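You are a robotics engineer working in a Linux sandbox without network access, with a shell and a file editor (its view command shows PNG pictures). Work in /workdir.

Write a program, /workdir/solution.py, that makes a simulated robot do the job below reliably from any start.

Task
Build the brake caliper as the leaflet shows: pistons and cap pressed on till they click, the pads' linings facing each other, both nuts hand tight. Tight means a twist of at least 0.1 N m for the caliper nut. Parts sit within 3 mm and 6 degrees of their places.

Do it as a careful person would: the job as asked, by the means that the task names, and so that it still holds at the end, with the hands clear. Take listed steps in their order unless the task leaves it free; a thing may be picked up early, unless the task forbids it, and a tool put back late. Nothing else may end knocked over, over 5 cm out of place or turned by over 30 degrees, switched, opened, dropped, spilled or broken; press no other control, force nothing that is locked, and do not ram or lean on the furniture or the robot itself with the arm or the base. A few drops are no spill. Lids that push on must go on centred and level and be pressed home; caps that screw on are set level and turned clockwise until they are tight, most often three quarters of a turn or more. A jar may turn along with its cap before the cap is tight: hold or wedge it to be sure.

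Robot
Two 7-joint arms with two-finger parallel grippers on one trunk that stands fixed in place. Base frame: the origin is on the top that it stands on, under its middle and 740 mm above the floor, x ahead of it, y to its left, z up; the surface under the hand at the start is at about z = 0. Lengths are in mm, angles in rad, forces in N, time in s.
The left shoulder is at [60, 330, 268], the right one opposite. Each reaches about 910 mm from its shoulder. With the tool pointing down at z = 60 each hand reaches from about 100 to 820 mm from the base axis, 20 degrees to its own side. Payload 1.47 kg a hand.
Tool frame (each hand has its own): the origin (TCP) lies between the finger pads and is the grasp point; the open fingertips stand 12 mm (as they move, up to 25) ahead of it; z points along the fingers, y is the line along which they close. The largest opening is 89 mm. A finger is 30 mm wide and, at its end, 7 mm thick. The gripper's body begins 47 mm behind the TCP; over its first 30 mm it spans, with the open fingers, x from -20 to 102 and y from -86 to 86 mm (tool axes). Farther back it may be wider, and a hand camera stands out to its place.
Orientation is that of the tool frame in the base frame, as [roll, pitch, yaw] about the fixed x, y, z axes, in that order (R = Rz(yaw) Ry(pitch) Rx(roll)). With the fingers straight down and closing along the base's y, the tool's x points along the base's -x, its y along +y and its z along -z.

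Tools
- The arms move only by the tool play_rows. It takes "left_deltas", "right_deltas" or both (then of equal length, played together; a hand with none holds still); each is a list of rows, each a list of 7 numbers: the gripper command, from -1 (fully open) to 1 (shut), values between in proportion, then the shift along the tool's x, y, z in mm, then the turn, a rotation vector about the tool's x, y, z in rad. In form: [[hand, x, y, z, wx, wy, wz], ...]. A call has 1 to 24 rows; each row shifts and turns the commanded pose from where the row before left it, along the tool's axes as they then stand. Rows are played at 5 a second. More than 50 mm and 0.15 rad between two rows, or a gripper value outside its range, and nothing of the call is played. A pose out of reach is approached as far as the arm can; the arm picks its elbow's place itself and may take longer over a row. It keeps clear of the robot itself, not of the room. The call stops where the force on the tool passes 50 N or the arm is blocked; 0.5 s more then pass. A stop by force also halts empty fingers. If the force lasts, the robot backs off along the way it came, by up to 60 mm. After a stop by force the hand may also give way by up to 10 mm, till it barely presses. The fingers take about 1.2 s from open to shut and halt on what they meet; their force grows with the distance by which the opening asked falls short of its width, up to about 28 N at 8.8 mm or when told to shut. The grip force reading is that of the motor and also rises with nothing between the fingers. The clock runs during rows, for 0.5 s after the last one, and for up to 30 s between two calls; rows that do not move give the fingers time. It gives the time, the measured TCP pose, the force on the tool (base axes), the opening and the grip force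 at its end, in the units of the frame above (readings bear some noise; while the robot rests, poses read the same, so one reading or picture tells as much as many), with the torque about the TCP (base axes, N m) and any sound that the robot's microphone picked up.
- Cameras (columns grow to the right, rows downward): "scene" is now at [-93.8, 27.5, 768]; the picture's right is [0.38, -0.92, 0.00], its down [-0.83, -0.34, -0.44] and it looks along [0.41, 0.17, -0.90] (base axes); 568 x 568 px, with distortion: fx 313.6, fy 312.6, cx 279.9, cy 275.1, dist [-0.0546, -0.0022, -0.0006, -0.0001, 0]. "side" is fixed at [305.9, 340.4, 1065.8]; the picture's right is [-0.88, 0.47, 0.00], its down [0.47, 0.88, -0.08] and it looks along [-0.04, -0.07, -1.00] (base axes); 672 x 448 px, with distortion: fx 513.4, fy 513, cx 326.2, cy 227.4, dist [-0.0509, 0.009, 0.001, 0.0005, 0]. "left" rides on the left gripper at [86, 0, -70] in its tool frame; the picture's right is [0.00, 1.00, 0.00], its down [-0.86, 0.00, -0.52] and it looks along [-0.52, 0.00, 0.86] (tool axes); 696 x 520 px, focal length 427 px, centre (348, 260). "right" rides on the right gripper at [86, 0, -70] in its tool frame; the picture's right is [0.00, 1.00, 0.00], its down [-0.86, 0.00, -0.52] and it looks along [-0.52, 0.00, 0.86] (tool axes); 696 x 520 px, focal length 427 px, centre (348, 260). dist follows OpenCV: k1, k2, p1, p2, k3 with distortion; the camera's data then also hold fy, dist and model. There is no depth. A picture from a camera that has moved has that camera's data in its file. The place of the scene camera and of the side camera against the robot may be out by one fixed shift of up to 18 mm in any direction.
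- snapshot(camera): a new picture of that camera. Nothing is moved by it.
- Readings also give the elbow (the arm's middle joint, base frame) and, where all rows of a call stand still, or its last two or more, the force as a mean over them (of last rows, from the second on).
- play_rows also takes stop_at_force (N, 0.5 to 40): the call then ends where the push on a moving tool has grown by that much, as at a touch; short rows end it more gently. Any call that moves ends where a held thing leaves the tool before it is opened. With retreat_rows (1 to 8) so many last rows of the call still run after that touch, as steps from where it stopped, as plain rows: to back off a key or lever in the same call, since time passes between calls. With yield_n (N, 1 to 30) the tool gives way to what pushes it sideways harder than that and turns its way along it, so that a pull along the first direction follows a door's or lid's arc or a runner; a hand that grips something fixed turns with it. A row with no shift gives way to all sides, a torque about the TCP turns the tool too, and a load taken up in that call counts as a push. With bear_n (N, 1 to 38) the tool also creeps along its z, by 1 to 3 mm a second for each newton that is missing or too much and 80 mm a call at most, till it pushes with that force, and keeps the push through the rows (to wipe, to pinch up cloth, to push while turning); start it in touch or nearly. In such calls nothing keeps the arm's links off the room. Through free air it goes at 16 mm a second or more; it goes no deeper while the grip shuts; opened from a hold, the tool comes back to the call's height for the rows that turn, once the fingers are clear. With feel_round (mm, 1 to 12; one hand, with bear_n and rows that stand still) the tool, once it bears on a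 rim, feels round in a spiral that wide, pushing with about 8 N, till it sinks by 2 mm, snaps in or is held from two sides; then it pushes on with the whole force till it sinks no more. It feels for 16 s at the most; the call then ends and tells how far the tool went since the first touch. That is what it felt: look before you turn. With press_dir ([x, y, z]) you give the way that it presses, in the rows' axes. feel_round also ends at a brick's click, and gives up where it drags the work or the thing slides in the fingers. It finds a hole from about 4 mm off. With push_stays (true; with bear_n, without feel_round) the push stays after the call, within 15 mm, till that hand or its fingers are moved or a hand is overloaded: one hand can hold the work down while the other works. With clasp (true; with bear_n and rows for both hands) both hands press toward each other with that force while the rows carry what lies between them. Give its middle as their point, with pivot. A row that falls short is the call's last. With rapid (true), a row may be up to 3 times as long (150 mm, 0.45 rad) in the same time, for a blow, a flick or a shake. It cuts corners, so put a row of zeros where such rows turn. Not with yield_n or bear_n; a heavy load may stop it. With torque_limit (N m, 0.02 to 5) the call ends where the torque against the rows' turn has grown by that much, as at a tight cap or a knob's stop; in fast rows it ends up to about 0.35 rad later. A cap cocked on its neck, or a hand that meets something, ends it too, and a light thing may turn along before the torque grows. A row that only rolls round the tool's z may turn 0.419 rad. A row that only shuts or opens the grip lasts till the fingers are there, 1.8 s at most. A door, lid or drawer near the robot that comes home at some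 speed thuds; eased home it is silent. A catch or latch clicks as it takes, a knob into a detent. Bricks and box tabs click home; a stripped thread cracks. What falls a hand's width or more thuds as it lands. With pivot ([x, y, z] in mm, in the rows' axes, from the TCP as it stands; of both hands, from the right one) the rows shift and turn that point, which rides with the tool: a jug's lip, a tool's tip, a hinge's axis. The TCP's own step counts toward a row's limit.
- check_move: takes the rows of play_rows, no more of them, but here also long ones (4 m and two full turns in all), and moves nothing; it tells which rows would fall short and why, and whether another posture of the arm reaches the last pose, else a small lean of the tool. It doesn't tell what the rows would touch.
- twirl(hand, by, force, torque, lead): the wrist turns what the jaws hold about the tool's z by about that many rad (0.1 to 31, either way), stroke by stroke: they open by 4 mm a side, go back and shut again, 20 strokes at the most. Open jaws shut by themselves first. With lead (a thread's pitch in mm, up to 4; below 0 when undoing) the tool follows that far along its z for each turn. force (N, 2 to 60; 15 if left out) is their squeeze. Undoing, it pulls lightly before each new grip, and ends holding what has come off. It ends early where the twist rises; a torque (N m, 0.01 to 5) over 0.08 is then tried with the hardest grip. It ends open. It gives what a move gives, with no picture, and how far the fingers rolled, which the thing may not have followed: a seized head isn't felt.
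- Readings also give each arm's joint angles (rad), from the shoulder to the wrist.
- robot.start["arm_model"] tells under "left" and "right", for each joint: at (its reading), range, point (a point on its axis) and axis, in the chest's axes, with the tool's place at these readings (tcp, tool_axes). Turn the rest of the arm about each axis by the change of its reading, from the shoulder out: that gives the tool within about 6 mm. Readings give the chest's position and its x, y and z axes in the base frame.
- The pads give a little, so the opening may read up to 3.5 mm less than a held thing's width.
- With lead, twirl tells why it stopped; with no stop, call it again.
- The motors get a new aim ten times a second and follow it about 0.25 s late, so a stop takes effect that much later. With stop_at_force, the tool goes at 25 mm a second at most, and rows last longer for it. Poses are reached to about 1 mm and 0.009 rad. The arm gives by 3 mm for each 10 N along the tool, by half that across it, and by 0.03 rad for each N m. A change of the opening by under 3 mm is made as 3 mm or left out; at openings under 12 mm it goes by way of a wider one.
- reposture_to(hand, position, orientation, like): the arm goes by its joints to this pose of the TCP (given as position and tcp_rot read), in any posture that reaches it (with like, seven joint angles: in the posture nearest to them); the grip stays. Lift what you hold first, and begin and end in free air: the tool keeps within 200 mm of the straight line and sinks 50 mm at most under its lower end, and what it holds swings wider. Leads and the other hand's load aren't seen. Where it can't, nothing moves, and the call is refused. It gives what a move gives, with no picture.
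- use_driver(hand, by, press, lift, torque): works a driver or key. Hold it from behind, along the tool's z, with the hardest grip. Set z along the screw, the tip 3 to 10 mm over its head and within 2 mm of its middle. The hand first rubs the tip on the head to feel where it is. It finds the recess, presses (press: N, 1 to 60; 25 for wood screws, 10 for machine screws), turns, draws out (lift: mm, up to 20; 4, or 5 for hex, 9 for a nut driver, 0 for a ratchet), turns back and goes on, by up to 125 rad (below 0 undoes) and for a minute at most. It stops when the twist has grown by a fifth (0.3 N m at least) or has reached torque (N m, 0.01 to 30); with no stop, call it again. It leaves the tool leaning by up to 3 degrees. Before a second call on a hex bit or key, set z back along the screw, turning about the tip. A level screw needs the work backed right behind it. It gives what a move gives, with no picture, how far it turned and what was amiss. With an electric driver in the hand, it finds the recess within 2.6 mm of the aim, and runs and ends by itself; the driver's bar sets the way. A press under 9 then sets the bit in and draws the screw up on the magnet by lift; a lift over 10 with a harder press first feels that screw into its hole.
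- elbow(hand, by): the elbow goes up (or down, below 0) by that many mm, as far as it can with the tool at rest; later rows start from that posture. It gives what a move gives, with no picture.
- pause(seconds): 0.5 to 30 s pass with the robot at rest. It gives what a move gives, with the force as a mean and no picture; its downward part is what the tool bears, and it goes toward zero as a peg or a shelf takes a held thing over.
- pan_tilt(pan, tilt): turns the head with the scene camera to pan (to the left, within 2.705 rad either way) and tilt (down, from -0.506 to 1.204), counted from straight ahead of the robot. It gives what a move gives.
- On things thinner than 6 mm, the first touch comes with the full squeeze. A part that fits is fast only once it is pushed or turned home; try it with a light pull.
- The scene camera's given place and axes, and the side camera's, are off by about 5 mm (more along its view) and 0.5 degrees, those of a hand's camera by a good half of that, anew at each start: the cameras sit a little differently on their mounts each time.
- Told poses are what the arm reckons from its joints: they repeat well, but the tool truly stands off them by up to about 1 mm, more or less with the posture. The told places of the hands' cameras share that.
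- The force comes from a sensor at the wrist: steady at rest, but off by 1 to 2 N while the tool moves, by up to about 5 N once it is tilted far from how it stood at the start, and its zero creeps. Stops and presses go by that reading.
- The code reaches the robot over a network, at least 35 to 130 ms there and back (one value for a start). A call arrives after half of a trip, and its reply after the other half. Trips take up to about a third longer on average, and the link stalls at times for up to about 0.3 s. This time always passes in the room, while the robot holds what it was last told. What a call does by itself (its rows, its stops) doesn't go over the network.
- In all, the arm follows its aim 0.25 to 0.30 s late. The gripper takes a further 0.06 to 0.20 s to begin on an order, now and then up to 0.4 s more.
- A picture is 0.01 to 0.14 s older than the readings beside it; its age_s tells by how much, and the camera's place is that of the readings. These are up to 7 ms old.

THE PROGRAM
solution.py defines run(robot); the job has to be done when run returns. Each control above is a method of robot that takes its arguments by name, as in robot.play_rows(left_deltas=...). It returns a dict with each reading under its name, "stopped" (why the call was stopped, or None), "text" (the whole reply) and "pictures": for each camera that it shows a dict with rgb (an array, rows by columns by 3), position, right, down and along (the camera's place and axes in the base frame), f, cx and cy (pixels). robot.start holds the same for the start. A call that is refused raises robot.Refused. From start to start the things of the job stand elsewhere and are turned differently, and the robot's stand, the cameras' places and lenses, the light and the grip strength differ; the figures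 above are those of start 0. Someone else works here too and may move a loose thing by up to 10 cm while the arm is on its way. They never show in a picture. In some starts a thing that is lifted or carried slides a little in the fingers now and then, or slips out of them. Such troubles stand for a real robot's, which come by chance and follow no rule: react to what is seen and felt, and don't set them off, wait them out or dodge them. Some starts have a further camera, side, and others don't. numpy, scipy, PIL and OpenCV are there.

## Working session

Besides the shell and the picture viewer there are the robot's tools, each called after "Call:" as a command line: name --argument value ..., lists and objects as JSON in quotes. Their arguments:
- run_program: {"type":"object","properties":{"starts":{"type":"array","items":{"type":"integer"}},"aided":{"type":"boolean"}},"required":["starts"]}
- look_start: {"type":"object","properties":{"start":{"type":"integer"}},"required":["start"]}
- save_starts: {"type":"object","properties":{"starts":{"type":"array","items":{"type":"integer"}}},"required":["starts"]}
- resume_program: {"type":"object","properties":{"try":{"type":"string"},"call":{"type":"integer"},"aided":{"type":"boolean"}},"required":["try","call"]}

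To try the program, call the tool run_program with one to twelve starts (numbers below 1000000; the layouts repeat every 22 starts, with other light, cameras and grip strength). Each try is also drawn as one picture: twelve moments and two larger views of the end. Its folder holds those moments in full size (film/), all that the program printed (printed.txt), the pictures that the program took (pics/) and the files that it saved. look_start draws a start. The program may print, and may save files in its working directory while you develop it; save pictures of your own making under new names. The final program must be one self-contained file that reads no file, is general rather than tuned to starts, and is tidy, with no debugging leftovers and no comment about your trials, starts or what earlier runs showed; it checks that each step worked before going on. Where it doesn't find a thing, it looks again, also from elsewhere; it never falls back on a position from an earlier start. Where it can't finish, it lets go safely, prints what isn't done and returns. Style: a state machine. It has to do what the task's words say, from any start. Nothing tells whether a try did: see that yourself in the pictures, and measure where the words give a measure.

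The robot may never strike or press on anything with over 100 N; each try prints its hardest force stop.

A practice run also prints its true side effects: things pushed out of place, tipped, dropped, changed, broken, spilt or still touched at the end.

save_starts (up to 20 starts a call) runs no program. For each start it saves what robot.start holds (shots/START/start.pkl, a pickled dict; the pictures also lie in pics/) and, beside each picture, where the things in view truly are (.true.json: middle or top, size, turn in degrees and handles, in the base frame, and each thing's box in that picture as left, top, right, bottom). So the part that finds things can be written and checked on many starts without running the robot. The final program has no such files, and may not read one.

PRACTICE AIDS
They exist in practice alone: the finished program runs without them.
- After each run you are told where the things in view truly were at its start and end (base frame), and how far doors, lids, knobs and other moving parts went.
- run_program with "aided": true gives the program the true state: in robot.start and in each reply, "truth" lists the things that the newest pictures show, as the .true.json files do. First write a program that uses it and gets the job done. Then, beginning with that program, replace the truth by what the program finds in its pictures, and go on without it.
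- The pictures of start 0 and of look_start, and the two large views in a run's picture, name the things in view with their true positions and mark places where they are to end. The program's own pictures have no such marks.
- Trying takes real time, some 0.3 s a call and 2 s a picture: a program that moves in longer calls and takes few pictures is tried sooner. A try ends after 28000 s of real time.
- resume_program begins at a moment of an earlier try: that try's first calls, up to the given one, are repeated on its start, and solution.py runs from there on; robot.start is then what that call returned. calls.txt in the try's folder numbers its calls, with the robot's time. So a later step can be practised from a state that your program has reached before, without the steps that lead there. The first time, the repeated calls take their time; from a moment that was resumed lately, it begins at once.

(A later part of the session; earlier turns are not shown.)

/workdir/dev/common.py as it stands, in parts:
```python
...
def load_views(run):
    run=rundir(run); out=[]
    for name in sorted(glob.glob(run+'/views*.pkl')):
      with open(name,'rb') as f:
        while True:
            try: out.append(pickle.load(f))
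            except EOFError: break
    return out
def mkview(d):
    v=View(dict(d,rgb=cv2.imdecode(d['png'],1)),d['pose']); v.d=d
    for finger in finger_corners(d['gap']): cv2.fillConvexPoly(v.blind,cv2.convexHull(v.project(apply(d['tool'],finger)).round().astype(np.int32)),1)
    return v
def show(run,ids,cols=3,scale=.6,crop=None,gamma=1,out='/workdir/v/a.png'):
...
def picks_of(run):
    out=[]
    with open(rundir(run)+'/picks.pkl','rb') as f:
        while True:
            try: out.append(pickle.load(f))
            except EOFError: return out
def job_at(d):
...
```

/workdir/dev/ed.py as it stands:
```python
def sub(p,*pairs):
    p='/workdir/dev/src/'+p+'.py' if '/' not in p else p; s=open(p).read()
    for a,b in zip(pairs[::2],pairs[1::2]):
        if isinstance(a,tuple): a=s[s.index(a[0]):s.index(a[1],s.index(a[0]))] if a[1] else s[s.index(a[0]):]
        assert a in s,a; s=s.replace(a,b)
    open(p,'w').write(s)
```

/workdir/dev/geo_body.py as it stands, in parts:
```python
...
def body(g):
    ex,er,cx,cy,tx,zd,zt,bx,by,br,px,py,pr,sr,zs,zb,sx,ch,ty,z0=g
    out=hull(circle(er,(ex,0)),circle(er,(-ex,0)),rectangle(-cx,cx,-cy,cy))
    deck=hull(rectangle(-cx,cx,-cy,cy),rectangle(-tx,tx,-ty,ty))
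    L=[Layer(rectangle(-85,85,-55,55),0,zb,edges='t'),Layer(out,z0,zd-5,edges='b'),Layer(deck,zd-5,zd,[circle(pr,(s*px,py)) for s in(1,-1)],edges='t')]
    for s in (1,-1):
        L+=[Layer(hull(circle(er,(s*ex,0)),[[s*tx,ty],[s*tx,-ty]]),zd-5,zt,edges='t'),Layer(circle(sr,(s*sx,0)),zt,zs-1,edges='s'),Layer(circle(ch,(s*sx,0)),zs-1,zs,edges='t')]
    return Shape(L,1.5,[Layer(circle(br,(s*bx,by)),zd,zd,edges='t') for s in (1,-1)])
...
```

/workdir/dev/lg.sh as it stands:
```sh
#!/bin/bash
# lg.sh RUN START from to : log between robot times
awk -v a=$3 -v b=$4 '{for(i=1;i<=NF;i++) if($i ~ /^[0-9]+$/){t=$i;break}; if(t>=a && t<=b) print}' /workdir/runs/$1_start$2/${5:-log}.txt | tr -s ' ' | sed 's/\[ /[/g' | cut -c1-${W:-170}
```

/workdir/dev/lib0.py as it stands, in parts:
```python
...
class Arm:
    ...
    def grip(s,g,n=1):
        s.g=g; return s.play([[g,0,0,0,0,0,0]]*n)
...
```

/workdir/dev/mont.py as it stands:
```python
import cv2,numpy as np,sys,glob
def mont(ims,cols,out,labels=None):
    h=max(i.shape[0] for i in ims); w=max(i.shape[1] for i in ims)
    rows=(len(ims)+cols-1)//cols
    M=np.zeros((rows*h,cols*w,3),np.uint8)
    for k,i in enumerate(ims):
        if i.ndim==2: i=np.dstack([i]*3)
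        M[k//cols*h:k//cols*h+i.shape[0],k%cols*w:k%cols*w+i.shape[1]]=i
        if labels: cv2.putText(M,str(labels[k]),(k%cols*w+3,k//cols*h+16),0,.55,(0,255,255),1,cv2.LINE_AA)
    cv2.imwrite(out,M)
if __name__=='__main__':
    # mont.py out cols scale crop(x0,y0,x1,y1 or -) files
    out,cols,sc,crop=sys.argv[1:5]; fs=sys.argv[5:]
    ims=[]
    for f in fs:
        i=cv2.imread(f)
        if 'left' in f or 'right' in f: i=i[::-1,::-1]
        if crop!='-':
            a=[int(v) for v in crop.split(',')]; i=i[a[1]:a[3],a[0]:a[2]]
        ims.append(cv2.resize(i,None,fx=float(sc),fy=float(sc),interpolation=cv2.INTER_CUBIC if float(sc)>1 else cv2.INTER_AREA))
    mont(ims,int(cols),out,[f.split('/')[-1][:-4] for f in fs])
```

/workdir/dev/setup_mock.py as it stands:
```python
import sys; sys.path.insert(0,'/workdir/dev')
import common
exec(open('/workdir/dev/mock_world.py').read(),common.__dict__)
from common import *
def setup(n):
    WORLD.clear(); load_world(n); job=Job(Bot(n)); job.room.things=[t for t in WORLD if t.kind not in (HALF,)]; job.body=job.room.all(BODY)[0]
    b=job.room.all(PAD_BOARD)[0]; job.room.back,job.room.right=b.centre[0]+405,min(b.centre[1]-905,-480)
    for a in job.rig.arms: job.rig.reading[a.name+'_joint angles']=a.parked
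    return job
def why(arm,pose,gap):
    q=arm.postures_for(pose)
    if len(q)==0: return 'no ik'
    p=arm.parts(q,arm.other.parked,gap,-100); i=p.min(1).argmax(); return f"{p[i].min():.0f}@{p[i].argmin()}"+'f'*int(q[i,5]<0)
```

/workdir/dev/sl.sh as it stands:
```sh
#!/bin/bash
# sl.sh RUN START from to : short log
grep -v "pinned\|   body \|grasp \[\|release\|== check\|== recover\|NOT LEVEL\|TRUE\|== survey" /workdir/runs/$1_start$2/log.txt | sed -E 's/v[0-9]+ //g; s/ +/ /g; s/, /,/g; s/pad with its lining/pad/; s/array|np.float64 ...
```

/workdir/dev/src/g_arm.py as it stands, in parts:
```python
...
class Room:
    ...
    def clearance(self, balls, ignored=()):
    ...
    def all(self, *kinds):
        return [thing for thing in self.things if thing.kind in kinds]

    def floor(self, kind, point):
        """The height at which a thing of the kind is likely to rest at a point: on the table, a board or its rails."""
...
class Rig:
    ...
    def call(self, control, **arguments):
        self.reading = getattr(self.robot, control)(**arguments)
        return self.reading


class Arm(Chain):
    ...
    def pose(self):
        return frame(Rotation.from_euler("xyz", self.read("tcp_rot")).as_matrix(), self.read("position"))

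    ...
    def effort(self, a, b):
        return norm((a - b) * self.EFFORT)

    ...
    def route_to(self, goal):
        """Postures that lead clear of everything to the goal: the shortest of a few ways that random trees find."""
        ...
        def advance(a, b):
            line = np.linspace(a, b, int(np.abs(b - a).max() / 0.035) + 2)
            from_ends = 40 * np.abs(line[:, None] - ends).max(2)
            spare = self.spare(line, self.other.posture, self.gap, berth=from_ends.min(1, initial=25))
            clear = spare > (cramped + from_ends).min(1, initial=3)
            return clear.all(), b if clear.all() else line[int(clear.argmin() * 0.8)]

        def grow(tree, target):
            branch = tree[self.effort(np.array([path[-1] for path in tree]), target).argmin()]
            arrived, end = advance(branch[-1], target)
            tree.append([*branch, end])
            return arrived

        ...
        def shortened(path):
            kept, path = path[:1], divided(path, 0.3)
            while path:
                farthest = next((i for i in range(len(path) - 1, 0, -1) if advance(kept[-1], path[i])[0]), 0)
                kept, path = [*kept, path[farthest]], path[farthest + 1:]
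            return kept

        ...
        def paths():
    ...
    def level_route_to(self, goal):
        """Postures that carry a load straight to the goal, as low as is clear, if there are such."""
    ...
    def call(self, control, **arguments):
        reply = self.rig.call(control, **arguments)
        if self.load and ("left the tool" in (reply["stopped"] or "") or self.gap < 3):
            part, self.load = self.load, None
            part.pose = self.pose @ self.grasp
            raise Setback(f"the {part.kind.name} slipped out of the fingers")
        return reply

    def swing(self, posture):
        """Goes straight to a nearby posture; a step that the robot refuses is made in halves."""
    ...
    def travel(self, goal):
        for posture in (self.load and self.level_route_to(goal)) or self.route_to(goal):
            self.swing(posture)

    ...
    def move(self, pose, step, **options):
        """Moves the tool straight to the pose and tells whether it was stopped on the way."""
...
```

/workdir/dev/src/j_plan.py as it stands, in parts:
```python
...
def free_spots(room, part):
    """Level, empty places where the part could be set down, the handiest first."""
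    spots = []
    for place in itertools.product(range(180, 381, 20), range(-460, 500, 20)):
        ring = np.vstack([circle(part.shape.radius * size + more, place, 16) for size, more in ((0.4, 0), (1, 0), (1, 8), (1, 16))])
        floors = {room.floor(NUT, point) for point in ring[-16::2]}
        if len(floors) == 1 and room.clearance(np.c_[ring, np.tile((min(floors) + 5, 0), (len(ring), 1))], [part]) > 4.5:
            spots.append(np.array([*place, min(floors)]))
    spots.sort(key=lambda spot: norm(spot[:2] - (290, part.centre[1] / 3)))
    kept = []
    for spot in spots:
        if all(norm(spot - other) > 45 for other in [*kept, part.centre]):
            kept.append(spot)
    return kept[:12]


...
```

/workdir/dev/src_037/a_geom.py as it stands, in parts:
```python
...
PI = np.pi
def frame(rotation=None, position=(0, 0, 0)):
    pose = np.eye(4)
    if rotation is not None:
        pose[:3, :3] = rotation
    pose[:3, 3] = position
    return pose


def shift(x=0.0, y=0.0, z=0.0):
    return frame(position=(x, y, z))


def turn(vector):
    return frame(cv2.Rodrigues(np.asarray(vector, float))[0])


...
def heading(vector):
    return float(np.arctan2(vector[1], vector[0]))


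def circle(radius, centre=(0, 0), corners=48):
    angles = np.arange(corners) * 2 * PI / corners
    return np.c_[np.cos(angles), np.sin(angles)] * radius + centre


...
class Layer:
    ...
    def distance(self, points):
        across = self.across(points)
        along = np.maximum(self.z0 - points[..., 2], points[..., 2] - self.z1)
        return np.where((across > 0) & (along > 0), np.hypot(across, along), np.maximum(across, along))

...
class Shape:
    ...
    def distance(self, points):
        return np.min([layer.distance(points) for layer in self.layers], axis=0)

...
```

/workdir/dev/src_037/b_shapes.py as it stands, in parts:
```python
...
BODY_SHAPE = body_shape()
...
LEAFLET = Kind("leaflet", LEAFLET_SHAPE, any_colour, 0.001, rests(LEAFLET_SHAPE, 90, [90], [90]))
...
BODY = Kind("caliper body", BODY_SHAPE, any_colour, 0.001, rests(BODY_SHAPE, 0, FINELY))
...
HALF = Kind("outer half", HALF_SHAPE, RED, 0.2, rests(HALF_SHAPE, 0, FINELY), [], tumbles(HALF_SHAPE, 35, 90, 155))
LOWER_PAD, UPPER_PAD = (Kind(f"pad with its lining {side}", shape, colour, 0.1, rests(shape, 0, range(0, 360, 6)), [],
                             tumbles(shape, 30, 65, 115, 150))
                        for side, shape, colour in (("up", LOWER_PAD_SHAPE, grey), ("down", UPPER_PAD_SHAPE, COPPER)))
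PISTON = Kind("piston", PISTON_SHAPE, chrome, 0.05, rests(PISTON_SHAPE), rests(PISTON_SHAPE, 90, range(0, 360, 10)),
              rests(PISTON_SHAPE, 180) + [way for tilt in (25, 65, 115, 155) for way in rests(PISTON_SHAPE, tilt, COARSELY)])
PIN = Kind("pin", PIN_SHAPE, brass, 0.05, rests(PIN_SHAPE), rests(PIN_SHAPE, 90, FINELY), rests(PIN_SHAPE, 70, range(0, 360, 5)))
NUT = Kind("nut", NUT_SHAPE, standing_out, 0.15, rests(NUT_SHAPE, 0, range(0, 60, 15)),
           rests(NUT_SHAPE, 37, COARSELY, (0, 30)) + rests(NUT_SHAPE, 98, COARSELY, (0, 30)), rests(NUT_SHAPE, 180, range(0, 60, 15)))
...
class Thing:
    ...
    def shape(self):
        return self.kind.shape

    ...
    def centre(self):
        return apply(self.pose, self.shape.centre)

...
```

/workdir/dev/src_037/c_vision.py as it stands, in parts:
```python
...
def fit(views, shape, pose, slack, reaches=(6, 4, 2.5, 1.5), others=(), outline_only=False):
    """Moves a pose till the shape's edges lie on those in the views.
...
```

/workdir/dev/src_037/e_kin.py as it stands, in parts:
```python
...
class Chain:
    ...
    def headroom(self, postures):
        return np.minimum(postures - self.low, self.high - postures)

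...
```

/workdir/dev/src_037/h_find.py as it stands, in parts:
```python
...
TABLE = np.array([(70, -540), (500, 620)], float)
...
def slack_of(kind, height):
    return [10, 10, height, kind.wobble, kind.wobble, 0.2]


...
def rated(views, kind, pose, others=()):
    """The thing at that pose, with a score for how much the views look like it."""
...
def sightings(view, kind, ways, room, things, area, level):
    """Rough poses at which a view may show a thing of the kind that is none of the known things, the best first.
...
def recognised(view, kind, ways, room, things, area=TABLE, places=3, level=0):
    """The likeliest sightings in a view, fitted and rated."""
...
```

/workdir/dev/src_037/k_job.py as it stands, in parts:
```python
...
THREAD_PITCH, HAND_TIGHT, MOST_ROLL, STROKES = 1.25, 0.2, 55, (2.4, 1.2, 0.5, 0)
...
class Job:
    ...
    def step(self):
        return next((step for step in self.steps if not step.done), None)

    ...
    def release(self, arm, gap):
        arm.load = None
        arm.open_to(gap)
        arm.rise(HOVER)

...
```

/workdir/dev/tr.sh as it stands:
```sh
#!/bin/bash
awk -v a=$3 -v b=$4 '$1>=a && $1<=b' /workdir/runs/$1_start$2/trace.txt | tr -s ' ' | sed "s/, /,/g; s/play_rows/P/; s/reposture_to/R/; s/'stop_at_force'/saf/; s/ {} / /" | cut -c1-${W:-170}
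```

```bash
cd /workdir; W=190 dev/tr.sh 037 409 1075 1220 | grep -v "pause\| R " | sed "s/{'by.*1.25}//"; W=230 dev/tr.sh 037 409 1345 1360 | sed "s/{'by.*1.25}//"; dev/lg.sh 037 409 1040 1180 | grep -v pinned; for s in 400 401 402 403 404 405 406 407 408 409 410 411; do grep -B1 twirl runs/037_start$s/trace.txt | grep -v '^--' | sed -E 's/.* (twirl|play_rows) (.)[a-z]* .*\} \[[^,]*, [^,]*, ([0-9.]*)\] F.*/\1\2\3/; s/play_rows/| /; s/twirl.//' | tr '\n' ' '; echo; done
```

```text
1097.6 P left [260.2,-283.8,86.1] F [0.3,0.1,0.4] M [-0.03,0.05,-0.02] gap 29.3 0.0 
1101.4 P left [258.7,-285.0,60.0] F [0.5,0.2,0.3] M [-0.03,0.07,-0.01] gap 29.3 0.0 
1103.8 P left {saf: 5} [258.3,-284.6,38.8] F [0.6,0.1,0.3] M [-0.02,0.07,0.0] gap 29.3 0.0 
1105.4 P left {saf: 4} [258.5,-284.7,35.7] F [0.6,0.4,0.4] M [-0.06,0.09,-0.01] gap 29.3 0.0 
1106.8 P left [258.5,-284.8,35.6] F [0.5,0.4,0.3] M [-0.07,0.08,-0.01] gap 12.9 27.8 
1108.6 P left [258.4,-285.0,85.5] F [0.3,0.3,0.3] M [-0.04,0.04,-0.01] gap 12.9 28.1 
1116.9 P left [209.7,20.1,159.7] F [0.5,0.6,0.4] M [-0.09,0.08,-0.01] gap 12.9 28.1 
1119.3 P left [209.5,20.7,151.8] F [0.5,0.2,0.3] M [-0.03,0.07,-0.02] gap 12.9 28.2 
1122.0 P left {saf: 4} [208.8,19.7,142.2] F [0.8,-2.0,-1.4] M [-0.05,0.07,0.0] gap 12.9 28.1 stopped in row 10 (left hand): TOUCH 
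1122.9 P left [209.8,20.8,143.2] F [0.5,0.2,0.5] M [-0.04,0.07,-0.01] gap 21.3 0.1 
1124.5 P left [209.6,20.1,193.4] F [0.6,0.3,0.5] M [-0.05,0.08,-0.01] gap 21.3 0.1 
1126.3 P left [209.6,20.1,193.2] F [0.5,0.3,0.4] M [-0.06,0.07,-0.01] gap 25.1 0.0 
1129.9 P left [209.9,21.0,157.8] F [0.4,-0.3,0.3] M [0.03,0.06,-0.02] gap 25.1 0.0 
1131.7 P left {saf: 4} [209.8,20.9,140.6] F [0.6,0.3,0.5] M [-0.05,0.09,-0.01] gap 25.1 0.1 
1171.8 twirl left  [209.9,20.0,142.4] F [0.7,-0.2,0.3] M [0.02,0.09,0.0] gap 21.3 0.0 {'fingers rolled': 12.008,'strokes': 5}
1219.7 twirl left  [210.6,20.5,142.8] F [0.5,-0.1,0.2] M [0.02,0.07,0.0] gap 21.3 0.0 {'fingers rolled': 12.008,'strokes': 5}
1355.9 twirl left  [210.6,20.6,134.0] F [0.6,0.6,0.1] M [-0.09,0.08,-0.02] gap 22.4 0.2 the twist at the wrist rose to the torque asked for {'fingers rolled': 0.192,'strokes': 2}
1357.2 P left [210.6,20.7,134.0] F [0.9,0.4,0.1] M [-0.06,0.12,-0.02] gap 25.1 0.1 
1359.0 P left [210.4,21.1,183.8] F [0.4,0.0,0.2] M [-0.02,0.05,-0.02] gap 25.1 0.0 
1057 == screw nut cpu1 True
v82 v83 1064 body [0.79 -1.58 0.62 -0.07 -0.01 -0.15] z -0.29 0.73 
1064 == check nut cpu1
1091 == inspect nut cpu2 [258.44 -282.74 13.8 ] tilt 0.0 score 0.78
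v86 1109 == pick nut cpu3 left [0. 0. 27.44] lean 0.09 gap 12.9 28.1 q6 1.12 
1115 grasp [0. -0.05 0.7 -0.1 1.42 -0.05] 0.68 
v87 1115 body [0.22 0.16 -0.34 -0.04 -0.28 -0.75] z -0.63 0.45 
1118 grasp [-0. -0.03 0. -0.05 0.07 0.04] 0.62 
v88 1118 body [-0.29 0.3 0.04 0.05 -0.07 0.03] z -0.59 0.47 
1122 release [-0.56 -0.72 8.32 0.09 -0.11 -90. ] F [0.8 -2. -1.4]
1124 == insert nut cpu1 q6 1.05
v89 1128 body [0.29 0.01 0.02 0.01 -0.08 0.04] z -0.57 0.43 
| r141.1 137.8 135.6 133.4 133.9 | r141.5 138.8 134.8 132.9 132.8 
| r140.2 139.2 136.0 132.9 132.3 | l141.7 139.5 137.4 136.0 134.2 133.2 133.0 
| r138.5 137.9 135.6 133.4 133.1 | r141.0 138.1 135.9 133.4 134.3 
| l140.0 138.0 137.0 134.5 134.0 | l142.1 139.8 138.4 136.6 135.9 
| l141.0 138.7 135.4 132.8 133.6 | r142.0 138.2 135.3 134.0 134.7 
| l141.0 139.6 137.0 134.7 134.0 | l141.3 138.9 136.4 133.8 132.9 
| r142.0 140.1 138.7 136.7 136.4 | r140.6 139.6 137.0 135.4 134.8 
| r141.4 139.8 137.3 134.4 134.2 | r141.4 139.2 137.5 135.3 135.1 
| r141.9 138.9 136.0 134.3 133.8 | r141.5 138.3 135.8 134.6 134.2 
| r140.3 137.9 135.7 133.7 133.7 | l140.6 142.4 142.8 140.6 144.4 | l134.1 134.0 
| l141.5 139.6 135.8 134.5 134.0 | r141.2 138.5 136.4 134.2 134.0 
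| r141.6 139.4 136.3 134.2 133.5 | l141.4 138.8 136.7 135.0 134.7 
```

```bash
cd /workdir/dev; cat > t.py <<'EOF'
from ed import sub
sub('g_arm',
('        def paths():','        if not found:'),
'''        found, trees = [ends] * bool(advance(*ends)[0]), None
        for attempt in range(0 if found else 6000):
            if not trees:
                trees, begun = [[[end]] for end in ends], attempt
            one, other = trees[::1 if attempt % 2 else -1]
            spread = min(0.04 * (attempt - begun), 1.2) * chance.uniform(0.2, 1)
            target = ends[0] + (ends[1] - ends[0]) * chance.random() + chance.normal(0, spread, 7)
            grow(one, np.clip(target, self.low, self.high))
            if grow(other, one[-1][-1]):
                found.append(np.array(shortened(shortened(trees[1][-1] + trees[0][-1][-2::-1])[::-1])))
                trees = None
            if len(found) >= (5 if attempt < 500 else 1):
                break
''')
sub('e_kin',
'''            found = found[(self.headroom(found) > 0.05).all(1) & (np.abs(found[:, 0] + found[:, 2]) < PI)]''',
'''            inward = found[:, 0] + found[:, 2]
            found = found[(self.headroom(found) > 0.05).all(1) & (inward > -2) & (inward < PI)]''')
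sub('k_job',
('        if not arm.move(shift(z=min(step.lift, step.let_go)) @ home','        self.release(arm, grip.width + 12)'),
'''        rolled, stop = 0, None
        while rolled < MOST_ROLL and not stop:
            height = home[2, 3] + max(min(step.lift, step.let_go) - rolled * THREAD_PITCH / (2 * PI), 0)
            if arm.pose[2, 3] > height + 2.5:
                arm.move(shift(z=height - arm.aim[2, 3]) @ arm.aim, 3, stop_at_force=4)
            if arm.pose[2, 3] > height + 3.5:
                break
            reply = arm.call("twirl", hand=arm.name, by=12, force=20, torque=HAND_TIGHT, lead=THREAD_PITCH)
            rolled, stop, arm.aim = rolled + max(reply.get("fingers rolled", 0), 3), reply["stopped"], arm.pose
        step.fast = "rose to the torque" in (stop or "")
''')
EOF
python3 t.py; time OMP_NUM_THREADS=1 python3 t_routes.py
```

```text
17 left [  0.    3.2   3.1 890.7  69.1  19. ] [-2.2  -0.1   0.    2.1   0.    1.14  0.  ] [-1.65 -1.16  2.56  0.7   0.54  1.38  0.07] [-201.  688.  246.] [ 261. -353.   97.] [ 38.  76. 244. 123. 330.  19.  50. 318. 195.  50.  88.]
502 fail 0.0
cpu [0.   0.   0.   0.18 2.46 3.85 8.5 ]
extra [-0.   -0.   -0.    0.    0.28  1.03  3.1 ]
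top [ 75.93  81.53  91.02 256.77 360.15 409.45 890.67]
other [ 47.39  51.31  60.11 403.74 999.   999.   999.  ]
steps [ 1.   1.   1.   4.   9.9 12.  19. ]
real	3m42.454s
user	6m11.150s
sys	0m0.359s
```

```bash
cd /workdir; dev/sl.sh 037 404 820 1400; W=150 dev/tr.sh 037 404 895 925;  W=150 dev/tr.sh 037 404 1085 1102
```

```text
852 == inspect nut cpu3 [ 137.5 -219.5 10.3 ] tilt 39.8 score 0.8
908 == pick nut cpu27 right [14.3 -0.4 27.8] lean 17.9 gap 13.1 28.3 q6 -0.7 
914 !! insert Refused('it found no way there; nothing moved')
1043 == inspect nut cpu3 [ 137.6 -220.2 10.9] tilt 38.1 score 0.7
1093 == pick nut cpu22 right [14.5 0. 26.5] lean 17.6 gap 12.8 27.6 q6 -0.7 
1098 !! insert Refused('it found no way there; nothing moved')
1220 == inspect nut cpu3 [ 137.9 -220.2 10.2] tilt 38.1 score 0.85
1278 == pick nut cpu20 right [14.5 0. 26.5] lean 16.8 gap 12.8 28.2 q6 -0.7 
1302 == insert nut cpu1 q6 0.77
896.7 R right [122.1,-98.7,128.8] F [-0.5,0.2,-1.0] M [0.01,-0.13,-0.02] gap 21.2 0.0 
898.7 R right [122.1,-220.1,80.5] F [-1.2,0.1,0.3] M [0.0,-0.19,0.03] gap 21.2 0.1 
899.8 pause right {'seconds': 0.5} [122.6,-219.6,80.6] F [-0.9,-0.1,0.1] M [0.02,-0.15,0.02] gap 21.2 0.0 
901.1 P right [122.6,-218.7,55.5] F [-1.0,0.2,0.0] M [-0.01,-0.18,0.02] gap 21.2 0.0 
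903.5 P right {saf: 5} [122.0,-219.0,34.9] F [-0.9,0.1,0.3] M [0.0,-0.16,0.03] gap 21.2 0.1 
905.1 P right {saf: 4} [122.6,-219.0,30.6] F [-0.5,0.1,0.3] M [0.0,-0.1,0.01] gap 21.2 0.1 
906.5 P right [122.6,-219.0,30.6] F [-0.7,0.5,0.1] M [-0.06,-0.12,-0.01] gap 13.1 27.9 
908.1 P right [122.4,-219.0,80.3] F [-0.6,0.0,-0.1] M [0.01,-0.12,0.0] gap 13.1 28.3 
910.2 R right [131.1,-114.4,86.3] F [-0.3,-0.3,-1.0] M [0.07,-0.12,0.0] gap 13.1 27.7 
911.3 R right [110.6,-13.0,119.7] F [0.1,0.0,-1.6] M [0.1,-0.05,0.0] gap 13.1 28.4 
912.7 R right [132.6,92.2,168.3] F [0.1,-0.1,-1.9] M [0.2,-0.02,0.01] gap 13.1 27.7 
913.9 R right [139.8,122.3,193.2] F [0.4,-0.2,-2.3] M [0.27,0.04,0.03] gap 13.1 27.3 
915.6 R right [176.5,41.8,250.0] F [-0.1,0.2,-2.6] M [0.28,-0.11,-0.02] gap 13.1 28.3 
916.9 R right [175.9,-74.3,133.5] F [-0.3,0.5,-0.9] M [-0.02,-0.11,-0.05] gap 13.1 27.7 
918.4 R right [122.4,-218.9,80.7] F [-0.7,-0.1,-0.3] M [0.02,-0.13,0.01] gap 13.1 27.7 
919.4 pause right {'seconds': 0.5} [122.3,-218.8,80.5] F [-0.7,-0.3,-0.2] M [0.05,-0.14,0.02] gap 13.1 28.4 
920.9 P right [122.3,-218.1,53.4] F [-0.9,-0.3,-0.2] M [0.06,-0.16,0.03] gap 13.1 27.9 
1085.9 P right [123.3,-219.8,55.3] F [-1.1,-0.4,0.0] M [0.07,-0.17,0.03] gap 20.9 0.2 
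1088.3 P right {saf: 5} [123.0,-219.3,33.9] F [-0.5,0.4,-0.5] M [-0.05,-0.11,-0.01] gap 20.9 0.2 
1089.7 P right {saf: 4} [123.2,-219.1,29.7] F [-0.9,0.0,0.0] M [0.03,-0.16,0.03] gap 20.9 0.1 
1090.9 P right [123.0,-218.9,30.0] F [-1.7,0.0,0.8] M [0.04,-0.15,0.03] gap 12.8 27.1 
1092.7 P right [123.5,-219.5,79.9] F [-0.9,-0.2,-0.2] M [0.03,-0.18,0.03] gap 12.8 27.6 
1094.7 R right [220.6,-98.6,112.0] F [-0.4,-0.3,-0.7] M [0.08,-0.13,0.0] gap 12.8 27.4 
1095.9 R right [372.0,-47.6,200.8] F [-0.3,0.4,-1.9] M [0.09,-0.2,-0.05] gap 12.8 27.9 
1097.3 R right [394.9,42.8,248.9] F [-0.4,0.7,-2.3] M [0.2,-0.23,-0.07] gap 12.8 28.1 
1098.5 R right [378.7,80.9,267.6] F [-0.5,-0.4,-3.1] M [0.4,-0.19,-0.03] gap 12.8 27.8 
1100.2 R right [307.5,14.3,213.7] F [-0.3,-0.3,-3.0] M [0.39,-0.17,-0.02] gap 12.8 28.1 
1101.6 R right [209.2,-41.0,171.0] F [0.5,-0.2,-2.8] M [0.35,-0.06,0.06] gap 12.8 27.9 
```

```bash
cd /workdir/dev; cat > t.py <<'EOF'
from ed import sub
sub('g_arm',
'''                       self.headroom(postures).min(1) * 200 - 10,''',
'''                       HAND_CEILING - hand[..., 2].max(1),
                       self.headroom(postures).min(1) * 200 - 10,''',
'SEATED = 2.3\n','SEATED = 2.3\nHAND_CEILING = 580.0\n',
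('    def travel(self, goal):','    def park'),
'''    def travel(self, goal, other_routes=3):
        try:
            for posture in (self.load and self.level_route_to(goal)) or self.route_to(goal):
                self.swing(posture)
        except self.rig.robot.Refused:
            if not other_routes or any(self.effort(goal, posture) < 0.2 for posture in self.refused):
                raise
            self.travel(goal, other_routes - 1)

''',
'''like=posture.tolist(),
                              orientation=Rotation.from_matrix(pose[:3, :3]).as_euler("xyz").tolist())''',
'''orientation=roll_pitch_yaw(pose),
                              like=posture.tolist())''')
sub('a_geom','''def inverse(pose):''','''def roll_pitch_yaw(pose):
    yaw = heading(pose[:3, 0])
    rest = turn(-yaw * Z) @ pose
    return [float(np.arctan2(-rest[1, 2], rest[1, 1])), float(np.arctan2(-rest[2, 0], rest[0, 0])), yaw]


def inverse(pose):''')
EOF
python3 t.py; cat > t.py <<'EOF'
from common import *
Rs=[frame(r.as_matrix()) for r in Rotation.random(500)]+[turn(Z*a)@turn(Y*s*PI/2)@turn(X*b) for a in (0,1,2) for s in (1,-1) for b in (0,.5,3)]
print(max(np.abs(Rotation.from_euler('xyz',roll_pitch_yaw(p)).as_matrix()-p[:3,:3]).max() for p in Rs))
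EOF
python3 t.py; time OMP_NUM_THREADS=1 python3 t_routes.py
```

```text
6.661338147750939e-16
502 fail 0.0
cpu [0.   0.   0.   0.17 2.59 3.56 7.64]
extra [-0.   -0.   -0.    0.    0.31  0.99  2.25]
top [ 75.93  81.53  92.41 246.04 360.15 399.2  414.48]
other [ 43.89  50.08  56.86 403.74 999.   999.   999.  ]
steps [ 1.  1.  1.  4. 10. 12. 14.]
real	3m44.938s
user	6m20.258s
sys	0m0.403s
```

```bash
cd /workdir/dev; cat src/h_find.py; head -c 1500 ../runs/037_start401/log.txt
```

```text
# --------------------------------------------------------------------------- finding things

TABLE = np.array([(70, -540), (500, 620)], float)
SURE, DOUBTFUL = 0.58, 0.45
MOUNTS = np.array([(60, 330), (60, -330), (0, 0)])
FINE = (4, 2.5, 1.5)


def around(thing, reach=None):
    """The area within some reach of a thing's centre; by default that which it may cover."""
    return thing.centre[:2] + np.array([[-1], [1]]) * (reach or thing.shape.radius)


def slack_of(kind, height):
    return [10, 10, height, kind.wobble, kind.wobble, 0.2]


def along_sight(view, shape, pose, rise):
    """The pose raised without changing its place in the view."""
    sight = view.eye - apply(pose, shape.centre)
    return shift(*sight * rise / sight[2]) @ pose


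def spun(shape, pose, axis):
    """The pose after half a turn about an axis through the shape's centre."""
    centre = apply(pose, shape.centre)
    return shift(*centre) @ turn(PI * axis) @ shift(*-centre) @ pose


def colour_share(view, thing, others):
    """What share of the thing's image has its colour. A pin that stands among other things mirrors theirs."""
    if thing.kind is PIN and abs(thing.pose[2, 2]) > 0.7 and others:
        return 1.0
    rim = cv2.convexHull(np.float32(drawn_edges(view, thing.shape, thing.pose, others)[1]))[:, 0]
    middle = (rim.min(0) + rim.max(0)) / 2
    inner, outer = (sample(view.smooth, np.vstack([middle + (rim - middle) * size for size in sizes]))
                    for sizes in ((0.25, 0.5, 0.75), (1.7, 2.2)))
    from_below = {LOWER_PAD: UPPER_PAD, UPPER_PAD: LOWER_PAD} if (view.eye - thing.centre) @ thing.pose[:3, 2] < 0 else {}
    return from_below.get(thing.kind, thing.kind).colour(inner, outer).mean()


def rated(views, kind, pose, others=()):
    """The thing at that pose, with a score for how much the views look like it."""
    thing = Thing(kind, pose)
    scores, shares = np.array([likeness(view, kind.shape, pose, others) for view in views]).T
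    if shares.max() > 0:
        scores *= [0.4 + 0.6 * colour_share(view, thing, others) if share else 0 for view, share in zip(views, shares)]
        thing.score = float(np.average(scores, weights=shares) * np.sqrt(shares.max()))
    return thing


def is_free(things, view, kind, point):
    """Whether a thing of the kind could lie at the point and be seen there."""
    if norm(MOUNTS - point[:2]).min() < 70:
        return False
    sight = point + unit(view.eye - point) * np.r_[0, Shape.RAY_STEPS][:, None]
    for thing in things:
        if thing.kind is PAD_BOARD and kind is not PARTS_BOARD:
            taken = norm(apply(inverse(thing.pose), point)[:2] - SOCKETS).min() < 13
        else:
            taken = thing.kind is not PARTS_BOARD and min(thing.distance(sight).min(), norm(thing.centre - point) - 10) < 3
        if taken:
            return False
    return True


def sightings(view, kind, ways, room, things, area, level):
    """Rough poses at which a view may show a thing of the kind that is none of the known things, the best first.

    With a `level` it is looked for at that height at least, and also on top of the known things.
    """
    shape = kind.shape
    seen = view.on_plane(np.array([(0, 0), (1, 0), (0, 0.7), (1, 0.7), (0.5, 1)]) * view.size, 0)[:, :2]
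    low, high = np.maximum(seen.min(0), area[0]), np.minimum(seen.max(0), area[1])
    if (high <= low).any():
        return []
    plan = view.from_above(low - 2 * shape.radius, high + 2 * shape.radius,
                           min(view.scale_at([*(low + high) / 2, 0]), 30 / shape.radius, 2.0))
    for thing in things:
        if thing.kind not in (PAD_BOARD, PARTS_BOARD, LEAFLET):
            for layer in thing.shape.layers:
                corners = apply(thing.pose, layer.corners)
                if not level or thing.kind is kind or corners[:, 2].max() > level + 20:
                    plan.blank(corners)
    height = max(apply(way, shape.corners)[:, 2].max() for way in [*ways, *kind.upright])
    tiles = np.ceil((high - low) / (0.35 * view.eye[2] * max(1.5 if level else 1, shape.radius / height))).astype(int)
    found = []
    for tile in np.ndindex(*tiles):
        place = low + (high - low) * np.add(tile, 0.5) / tiles
        poses = [shift(*place, max(level, room.floor(kind, place))) @ way for way in ways]
        found += search(plan, shape, poses, 0.55 * ((high - low) / tiles).max())[:12]
    found.sort(key=lambda entry: -entry[0])
    return (pose for _, pose in found if is_free(things, view, kind, apply(pose, shape.centre)))


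def recognised(view, kind, ways, room, things, area=TABLE, places=3, level=0):
    """The likeliest sightings in a view, fitted and rated."""
    groups = {}
    for pose in sightings(view, kind, ways, room, things, area, level):
        place = next((key for key in groups if norm(key - pose[:3, 3]) < kind.shape.radius), tuple(pose[:3, 3]))
        if place in groups or len(groups) < places:
            groups.setdefault(place, []).append(pose)
    found = []
    for pose in (pose for group in groups.values() for pose in group[:3]):
        rise = max(level, room.floor(kind, apply(pose, kind.shape.centre))) - apply(pose, kind.shape.corners)[:, 2].min()
        pose = along_sight(view, kind.shape, pose, rise)
        reach = max(4.0, kind.shape.radius * view.scale_at(apply(pose, kind.shape.centre)) / 14)
        for start in (pose, spun(kind.shape, pose, Z)):
            fitted = fit([view], kind.shape, start, slack_of(kind, 4 if kind is HALF else 0.1), (reach, 0.7 * reach, *FINE[1:]))
            found.append(rated([view], kind, fitted))
    return sorted(found, key=lambda thing: -thing.score)


def distinct(things):
    """The things without those that take the place of an earlier one."""
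    kept = []
    for thing in things:
        if all(norm(thing.centre - other.centre) > 1.4 * thing.shape.radius for other in kept):
            kept.append(thing)
    return kept


def pinned_down(views, kind, poses, others=()):
    """The best that can be made of some rough poses with views from different sides."""
    found = []
    for view, pose in poses:
        heights = [along_sight(view, kind.shape, pose, rise) for rise in np.arange(-12, 12.5, 1.5)]
        pose = max(heights, key=lambda option: sum(likeness(v, kind.shape, option, others)[0] for v in views))
        found.append(rated(views, kind, fit(views, kind.shape, pose, slack_of(kind, 3), (6, *FINE), others), others))
    return max(found, key=lambda thing: thing.score, default=None)


def seen_closely(views, part, room, others, may_have_tumbled):
    """The part as two close views show it, at or near the place where it is thought to be."""
    def matches(ways):
        return [(view, thing.pose) for view, level in itertools.product(views, {0, foot * (foot > 11 and may_have_tumbled)})
                for thing in recognised(view, kind, ways, room, others, around(part, 25), 2, level)[:3]]

    def merit(thing):
        mark, side = MARKS.get(kind, (None, 0))
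        if side * thing.pose[2, 2] < 0.7:
            return thing.score
        return thing.score + (0.3 if np.mean([likeness(view, mark, thing.pose, others)[0] for view in views]) > 0.4 else -0.1)

    kind, foot = part.kind, apply(part.pose, part.shape.corners)[:, 2].min()
    poses = [(view, search(view, kind.shape, [part.pose], 5, others)[0][1]) for view in views]
    poses += matches(kind.upright + kind.fallen) + (matches(kind.tumbled) if may_have_tumbled else [])
    return max((pinned_down(views, kind, [pose], others) for pose in poses), key=merit)


def seen_in_seat(views, kind, seat, others):
    """The best match for a part in or just over its seat, upright or cocked."""
    def match(poses):
        found = pinned_down(views, kind, poses, others)
        if kind is PISTON:
            # The rim of an empty bore looks like a piston's, but it has no mouth.
            found.score = min(found.score, max(likeness(view, PISTON_MOUTH, found.pose, others)[0] for view in views))
        return found

    upright = match(itertools.product(views, (seat, shift(z=8) @ seat)))
    if upright.score > SURE:
        return upright
    centre, most = kind.shape.centre, min(0.4, 8 / kind.shape.radius)
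    tilts = np.vstack([circle(most * ring / 3, corners=6 * ring) for ring in (1, 2, 3)])
    poses = [seat @ shift(*centre + 12 * Z) @ turn([*tilt, 0]) @ shift(*-centre) for tilt in tilts]
    cocked = match((view, pose) for view in views for _, pose in search(view, kind.shape, poses, 10, others)[:4])
    return cocked if cocked.score > SURE + 0.07 else upright


def pins_in_sockets(views, board):
    """Pins that may stand in the board's sockets. They hardly show against it, so they get the benefit of the doubt."""
    poses = [board.pose @ shift(*socket, BOARD_TOP) for socket in SOCKETS]
    return [Thing(PIN, pose, 0.22 + max(rated([view], PIN, pose, [board]).score for view in views)) for pose in poses]


def leaflet_in(views, pose, spans, step):
    """The leaflet's pose within `spans` (x, y, turn) of a rough one: where the views are brighter inside its rim than outside."""
    middle = LEAFLET_SHAPE.points.mean(0)
    rims = middle + (LEAFLET_SHAPE.points - middle) * (1 + np.array([-step, step])[:, None, None] / 150)

    def contrast(view, option):
        pixels = view.project(apply(option, rims))
        inside, outside = np.log(sample(view.smooth, pixels).min(-1) + 10)
        return np.tanh(2 * (inside - outside)) @ view.shows(pixels).all(0)

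    grid = itertools.product(*(np.arange(-span, span + stride / 2, stride) for span, stride in zip(spans, step * np.array([1, 1.5, 0.005]))))
    options = [nudged(pose, np.array([x, y, 0, 0, 0, angle])) for x, y, angle in grid]
    return max(options, key=lambda option: sum(contrast(view, option) for view in views))


def cloth_in(view):
    """A heap for the cloth that the scene camera shows, if there is any."""
    mask = cv2.morphologyEx(ORANGE(view.smooth, None).astype(np.uint8), cv2.MORPH_CLOSE, np.ones((3, 3)))
    mask = cv2.morphologyEx(mask, cv2.MORPH_OPEN, np.ones((9, 9)))
    heaps = []
    for contour in cv2.findContours(mask, cv2.RETR_EXTERNAL, cv2.CHAIN_APPROX_SIMPLE)[0]:
        outline = hull(view.on_plane(contour[:, 0], 15)[:, :2])
        middle = outline.mean(0)
        if ConvexHull(outline).volume > 15000 and middle[0] > 400 and np.ptp(outline, axis=0).max() < 600:
            layers = [Layer((outline - middle) * size, 0, top, edges="t") for size, top in ((0.85, 30), (0.65, 110))]
            heaps.append(Thing(Kind("cloth", Shape(layers, 20), ORANGE, 0, []), shift(*middle)))
    return heaps
v0 v1 v2 v3 56 !! survey Setback('the body is not to be seen')
56 == recover piston cpu0
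v4 v5 v6 v7 111 == survey piston cpu62 eaflet[465, 372, 131]0.00 cloth[463, -76, 55]0.00 r body[192, 202, 60]0.87  board[225, 436, 11]0.74  board[224, -15, 9]0.75 ing up[272, 490, 22]0.85 g down[272, 380, 23]0.94 r half[265, 26, 33]0.92 piston[176, 510, 20]0.89 piston[209, 462, 20]0.81 pin[175, 391, 31]0.96 pin[175, 351, 31]0.95 cap[216, -56, 15]0.93 nut[156, -15, 15]0.86 nut[123, -92, 6]0.68
v8 v9 151    body [ 0.   -0.59  0.46 -0.04 -0.14 -0.02] z 0.44 0.87 0.66
151    pinned piston [-0.43  0.23 -3.33] tilt 2.78 0.57
151    pinned piston [ -0.42  -8.4  -12.71] tilt 6.34 0.58
v10 v11 163    pinned piston [-0.26  1.17  0.6 ] tilt 3.4 0.91
163    pinned piston [0.62 0.39 0.62] tilt 3.35 0.9
163    pinned piston [0.02 0.45 0.59] tilt 0.65 0.92
163    pinned piston [0.01 0.46 0.59] tilt 0.67 0.91
163    pinned piston [ 1.08 -2.85 -5.57] tilt 4.02 0.43
163    pinned piston [0.35 0.19 0.55] tilt 0.52 0.92
163    pinned piston [0.34 0.21 0.57] tilt 0.56 0.91
163    pinned piston [2.41 1.71 5.4 ] tilt 0.85 0.43
163 == inspect piston cpu2 [174.97 510.51  20.59] tilt 0.0 score 0.92
v12 179 == pick piston cpu2 left [-0.    0.   34.85] lean 0.34 gap 32.1 28.5 q6 1.74 
179    NOT LEVEL 0.1
185    grasp [-0.71 -0.01  0.95  0.   -0.32 -0.07] 0.92 
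v13 185    body [ 0.1   0.9  -0.27  0.06  0.13  0.1 ] z 0.17 0.75 
188    grasp [ 0.15 -0.01 -0.12 -0.01  0.09 -0.15] 0.91 
v14 188    body [-0.17  0.09 -0.4
```

```bash
cd /workdir/dev; cat > t.py <<'EOF'
from common import *
show((37,401),[0,1,2,3],4,.45)
V=load_views((37,401)); d=picks_of((37,401))[0]; job=job_at(d)
job.room.things=[t for t in job.room.things if t.kind.name in ('cloth',LEAFLET.name)]
for i in range(4):
    v=mkview(V[i]); print(i,[(t.centre.round(),round(t.score,2)) for t in recognised(v,BODY,BODY.upright,job.room,job.room.things,places=2)[:3]])
EOF
python3 t.py
```

```text
0 [(array([ 132., -354.,   60.]), 0.16), (array([ 132., -350.,   60.]), 0.16), (array([ 133., -354.,   60.]), 0.15)]
1 [(array([273.,  15.,  60.]), 0.24), (array([273.,  15.,  60.]), 0.23), (array([278.,  23.,  60.]), 0.23)]
2 [(array([199., 225.,  60.]), 0.28), (array([196., 222.,  60.]), 0.26), (array([202., 226.,  60.]), 0.25)]
3 [(array([188., 200.,  60.]), 0.39), (array([185., 199.,  60.]), 0.37), (array([184., 199.,  60.]), 0.35)]
```

View /workdir/v/a.png

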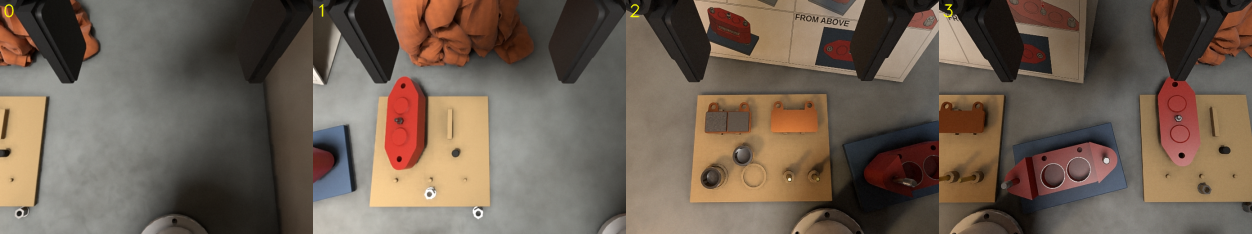

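```bash
cd /workdir/dev; grep -n "^BODY\|^CLOSED_BODY\|^PAD_BOARD\|^PARTS_BOARD\|^HALF\|^def spins\|^def ways\|^def lying" -A2 src/b_shapes.py | cut -c1-200; sed -n '/^def slide/,$p' src/c_vision.py; cat > t.py <<'EOF'
from common import *
V=load_views((37,401)); d=picks_of((37,401))[0]; job=job_at(d); B=job.body.pose
job.room.things=[t for t in job.room.things if t.kind.name in ('cloth',LEAFLET.name)]
v=mkview(V[3]); print('true',rated([v],BODY,fit([v],BODY_SHAPE,B,slack_of(BODY,.1))).score, np.degrees(heading(B[:3,0])))
for p in list(sightings(v,BODY,BODY.upright,job.room,job.room.things,TABLE,0))[:6]: print(p[:2,3]-B[:2,3],np.degrees(heading(p[:3,0])))
F=recognised(v,BODY,BODY.upright,job.room,job.room.things,places=2)
for t in F[:6]: print(t.pose[:2,3]-B[:2,3],np.degrees(heading(t.pose[:3,0])),t.score)
EOF
python3 t.py
```

```text
38:BODY_SHAPE = body_shape()
39:HALF_SHAPE = Shape(half_layers(0))
40:CLOSED_BODY_SHAPE = Shape(BODY_SHAPE.layers + half_layers(TOWER_TOP))
41-LOWER_PAD_SHAPE, UPPER_PAD_SHAPE = pad_shape((0, 4), (4, 8.7)), pad_shape((5, 9), (0, 5))
42-PISTON_SHAPE = Shape([Layer(circle(15), 0, 1, edges=""), Layer(circle(16), 1, 4, edges="bs"),
--
53:PAD_BOARD_SHAPE = Shape([Layer(rectangle(-115, 115, -90, 90), 0, BOARD_TOP, edges="t"),
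54-                         *[Layer(rectangle(x - 3, x + 3, 18, 62), 8, 16.5, edges="") for x in (-70, -40, 40, 70)],
55-                         *[Layer(circle(20.5, (x, -50)), 8, 12, [circle(17, (x, -50))], "") for x in (-75, -12)],
--
57:PARTS_BOARD_SHAPE = Shape([Layer(rectangle(-95, 95, -90, 90), 0, BOARD_TOP, edges="t"),
58-                           *[Layer(rectangle(x - 4, x + 4, 15, 65), 8, 18, edges="t") for x in (-30, 30)],
59-                           *[Layer(circle(3.3, (x, -50)), 8, 16, edges="") for x in (-55, 0, 55)]], 4.0)
--
138:PAD_BOARD = Kind("pad board", PAD_BOARD_SHAPE, any_colour, 0.001, rests(PAD_BOARD_SHAPE, 0, FINELY))
139:PARTS_BOARD = Kind("parts board", PARTS_BOARD_SHAPE, any_colour, 0.001, rests(PARTS_BOARD_SHAPE, 0, FINELY))
140:BODY = Kind("caliper body", BODY_SHAPE, any_colour, 0.001, rests(BODY_SHAPE, 0, FINELY))
141:CLOSED_BODY = replace(BODY, shape=CLOSED_BODY_SHAPE)
142:HALF = Kind("outer half", HALF_SHAPE, RED, 0.2, rests(HALF_SHAPE, 0, FINELY), [], tumbles(HALF_SHAPE, 35, 90, 155))
143-LOWER_PAD, UPPER_PAD = (Kind(f"pad with its lining {side}", shape, colour, 0.1, rests(shape, 0, range(0, 360, 6)), [],
144-                             tumbles(shape, 30, 65, 115, 150))
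def slide(view, shape, pose, radius, others=(), outline_only=False):
    """Slides the shape's drawn edges up to `radius` pixels over the picture: the best score and its shift."""
    _, pixels, normals = drawn_edges(view, shape, pose, others, outline_only)
    if len(pixels) < 8:
        return 0.0, np.zeros(2)
    radius = int(radius)
    pixels = np.round(np.clip(pixels, -view.size, 2 * view.size)).astype(int)
    low, high = pixels.min(0), pixels.max(0) + 1
    pattern = np.zeros((high - low)[::-1], np.complex64)
    np.add.at(pattern, (pixels[:, 1] - low[1], pixels[:, 0] - low[0]), (normals @ [1, 1j]) ** 2 * balanced(normals))
    planes = [a.view(np.float32).reshape(*a.shape, 2) for a in (view.directions, pattern)]
    cut = np.float32([[1, 0, radius - low[0]], [0, 1, radius - low[1]]])
    window = cv2.warpAffine(planes[0], cut, tuple(high - low + 2 * radius), flags=cv2.INTER_NEAREST)
    _, score, _, where = cv2.minMaxLoc(cv2.matchTemplate(window, planes[1], cv2.TM_CCORR))
    return score, np.array(where, float) - radius


def search(view, shape, poses, radius, others=()):
    """Slides each pose up to `radius` mm level with the table: (score, pose) pairs, the best first."""
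    results = []
    for pose in poses:
        centre = apply(pose, shape.points.mean(0))
        score, offset = slide(view, shape, pose, radius * view.scale_at(centre), others)
        results.append((score, shift(*(view.on_plane(view.project(centre) + offset, centre[2]) - centre)) @ pose))
    return sorted(results, key=lambda result: -result[0])
true 0.8961090240890978 -76.71369217262935
[-18.79  10.63] 105.00000000000001
[-7.43 -2.43] 115.0
[-7.43 -2.43] 110.0
[1.5  0.55] 100.0
[-12.84  -2.43] 85.0
[-6.89 10.63] 119.99999999999999
[-3.57 -1.16] -71.78866750829617 0.388289175555106
[-7.18 -2.28] 111.297159249118 0.3693507022248364
[-8.24 -2.71] 112.51197454223008 0.3475239189660799
[-6.26 -1.62] -67.41676109088003 0.2496468251747676
[-20.63  10.12] -76.59188807515474 0.181424874673126
[  76.75 -165.33] -5.663475412890195 0.17913652579962203
```

```bash
cd /workdir/dev; cat > t.py <<'EOF'
from ed import sub
sub('h_find','for pose in group[:3]):','for pose in group[:7 if kind.name == BODY.name else 3]):')
sub('j_plan',
('    spots = []\n    for place in itertools.product(range(180','    spots.sort('),
'''    spots, heaps = [], [thing for thing in room.things if thing.kind.name == "cloth"]
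    for place in itertools.product(range(180, 381, 20), range(-460, 500, 20)):
        ring = np.vstack([circle(part.shape.radius * size + more, place, 16) for size, more in ((0.4, 0), (1, 0), (1, 8), (1, 16))])
        floors = {room.floor(NUT, point) for point in ring[-16::2]}
        if len(floors) > 1 or any(heap.distance([*place, 5]) < part.shape.radius + 60 for heap in heaps):
            continue
        if room.clearance(np.c_[ring, np.tile((min(floors) + 5, 0), (len(ring), 1))], [part]) > 4.5:
            spots.append(np.array([*place, min(floors)]))
''')
EOF
python3 t.py; cat > t.py <<'EOF'
from common import *
for s in range(400,412):
    job=job_at(picks_of((37,s))[0])
    print(s,[len(free_spots(job.room,job.room.all(k)[0])) for k in (HALF,LOWER_PAD,PISTON,PIN,NUT) if job.room.all(k)], [p[:2].tolist() for p in free_spots(job.room,job.room.all(HALF)[0])][:4])
EOF
python3 t.py
```

```text
400 [10, 12, 12, 12, 12] [[360.0, 340.0], [280.0, 360.0], [220.0, 360.0], [320.0, 400.0]]
401 [12, 12, 12, 12, 12] [[320.0, -200.0], [260.0, -220.0], [200.0, -220.0], [360.0, -240.0]]
402 [12, 12, 12, 12, 12] [[260.0, -220.0], [200.0, -240.0], [300.0, -260.0], [240.0, -280.0]]
403 [8, 12, 12, 12, 12] [[280.0, -420.0], [220.0, -420.0], [320.0, -460.0], [180.0, -460.0]]
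404 [8, 12, 12, 12, 12] [[280.0, -420.0], [220.0, -420.0], [320.0, -460.0], [180.0, -460.0]]
405 [8, 12, 12, 12, 12] [[300.0, -360.0], [220.0, -360.0], [260.0, -400.0], [340.0, -400.0]]
406 [12, 12, 12, 12, 12] [[260.0, -200.0], [200.0, -220.0], [280.0, -260.0], [340.0, -280.0]]
407 [11, 12, 12, 12, 12] [[280.0, -220.0], [220.0, -220.0], [280.0, -280.0], [180.0, -260.0]]
408 [12, 12, 12, 12, 12] [[360.0, 320.0], [280.0, 360.0], [220.0, 360.0], [340.0, 380.0]]
409 [8, 12, 12, 12, 12] [[280.0, 400.0], [340.0, 400.0], [220.0, 400.0], [380.0, 440.0]]
410 [12, 12, 12, 12, 12] [[180.0, -280.0], [280.0, -320.0], [340.0, -320.0], [220.0, -320.0]]
411 [12, 12, 12, 12, 12] [[200.0, -160.0], [260.0, -200.0], [200.0, -220.0], [280.0, -260.0]]
```

```bash
cd /workdir; for s in 407 411; do echo "--- $s"; dev/sl.sh 037 $s | grep -B1 -A2 '!!' | cut -c1-130; done; cd dev; (python3 mock.py 12 > /tmp/m12.txt 2>&1 &  python3 mock.py 8 > /tmp/m8.txt 2>&1; wait); tail -n 4 /tmp/m12.txt /tmp/m8.txt
```

```text
--- 407
787 == screw nut cpu1 True
823 !! inspect ('the nut is not where it was')
918 == inspect nut cpu2 [ 75.0 -169.5 6.3] tilt 0.0 score 0.82
941 == pick nut cpu6 left [ 8.1 0. 27.3] lean 9.9 gap 12.8 28.5 q6 0.5 
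--- 411
150 == press piston cpu0 True
169 !! inspect ('the piston is not where it was')
270 == inspect piston cpu2 [175.8 435.5 18.8] tilt 0.0 score 0.9
297 == pick piston cpu13 left [-16.4 -0. 33.8] lean 19.8 gap 31.9 27.5 q6 1.6 
--
550 == inspect lining up cpu3 [272.6 476.9 21.5 ] tilt 0.0 score 0.75
566 !! pick ('the pad up slipped out of the fingers')
659 == inspect lining up cpu14 [272.7 476.7 21.8] tilt 0.0 score 0.78
686 == pick lining up cpu0 left [-0. 7.4 24.4] lean 0.1 gap 36.7 27.2 q6 0.7 
==> /tmp/m12.txt <==
12 129s calls 520 R0 R0 R10 R10 R0 L0 R8 R0f R30~ R0~ R0 L10 | The caliper is built. x1

==> /tmp/m8.txt <==
8 106s calls 451 R30 R0 R10 R10 R0 R0 L5 L0 R24f R20 | The caliper is built. x1
```

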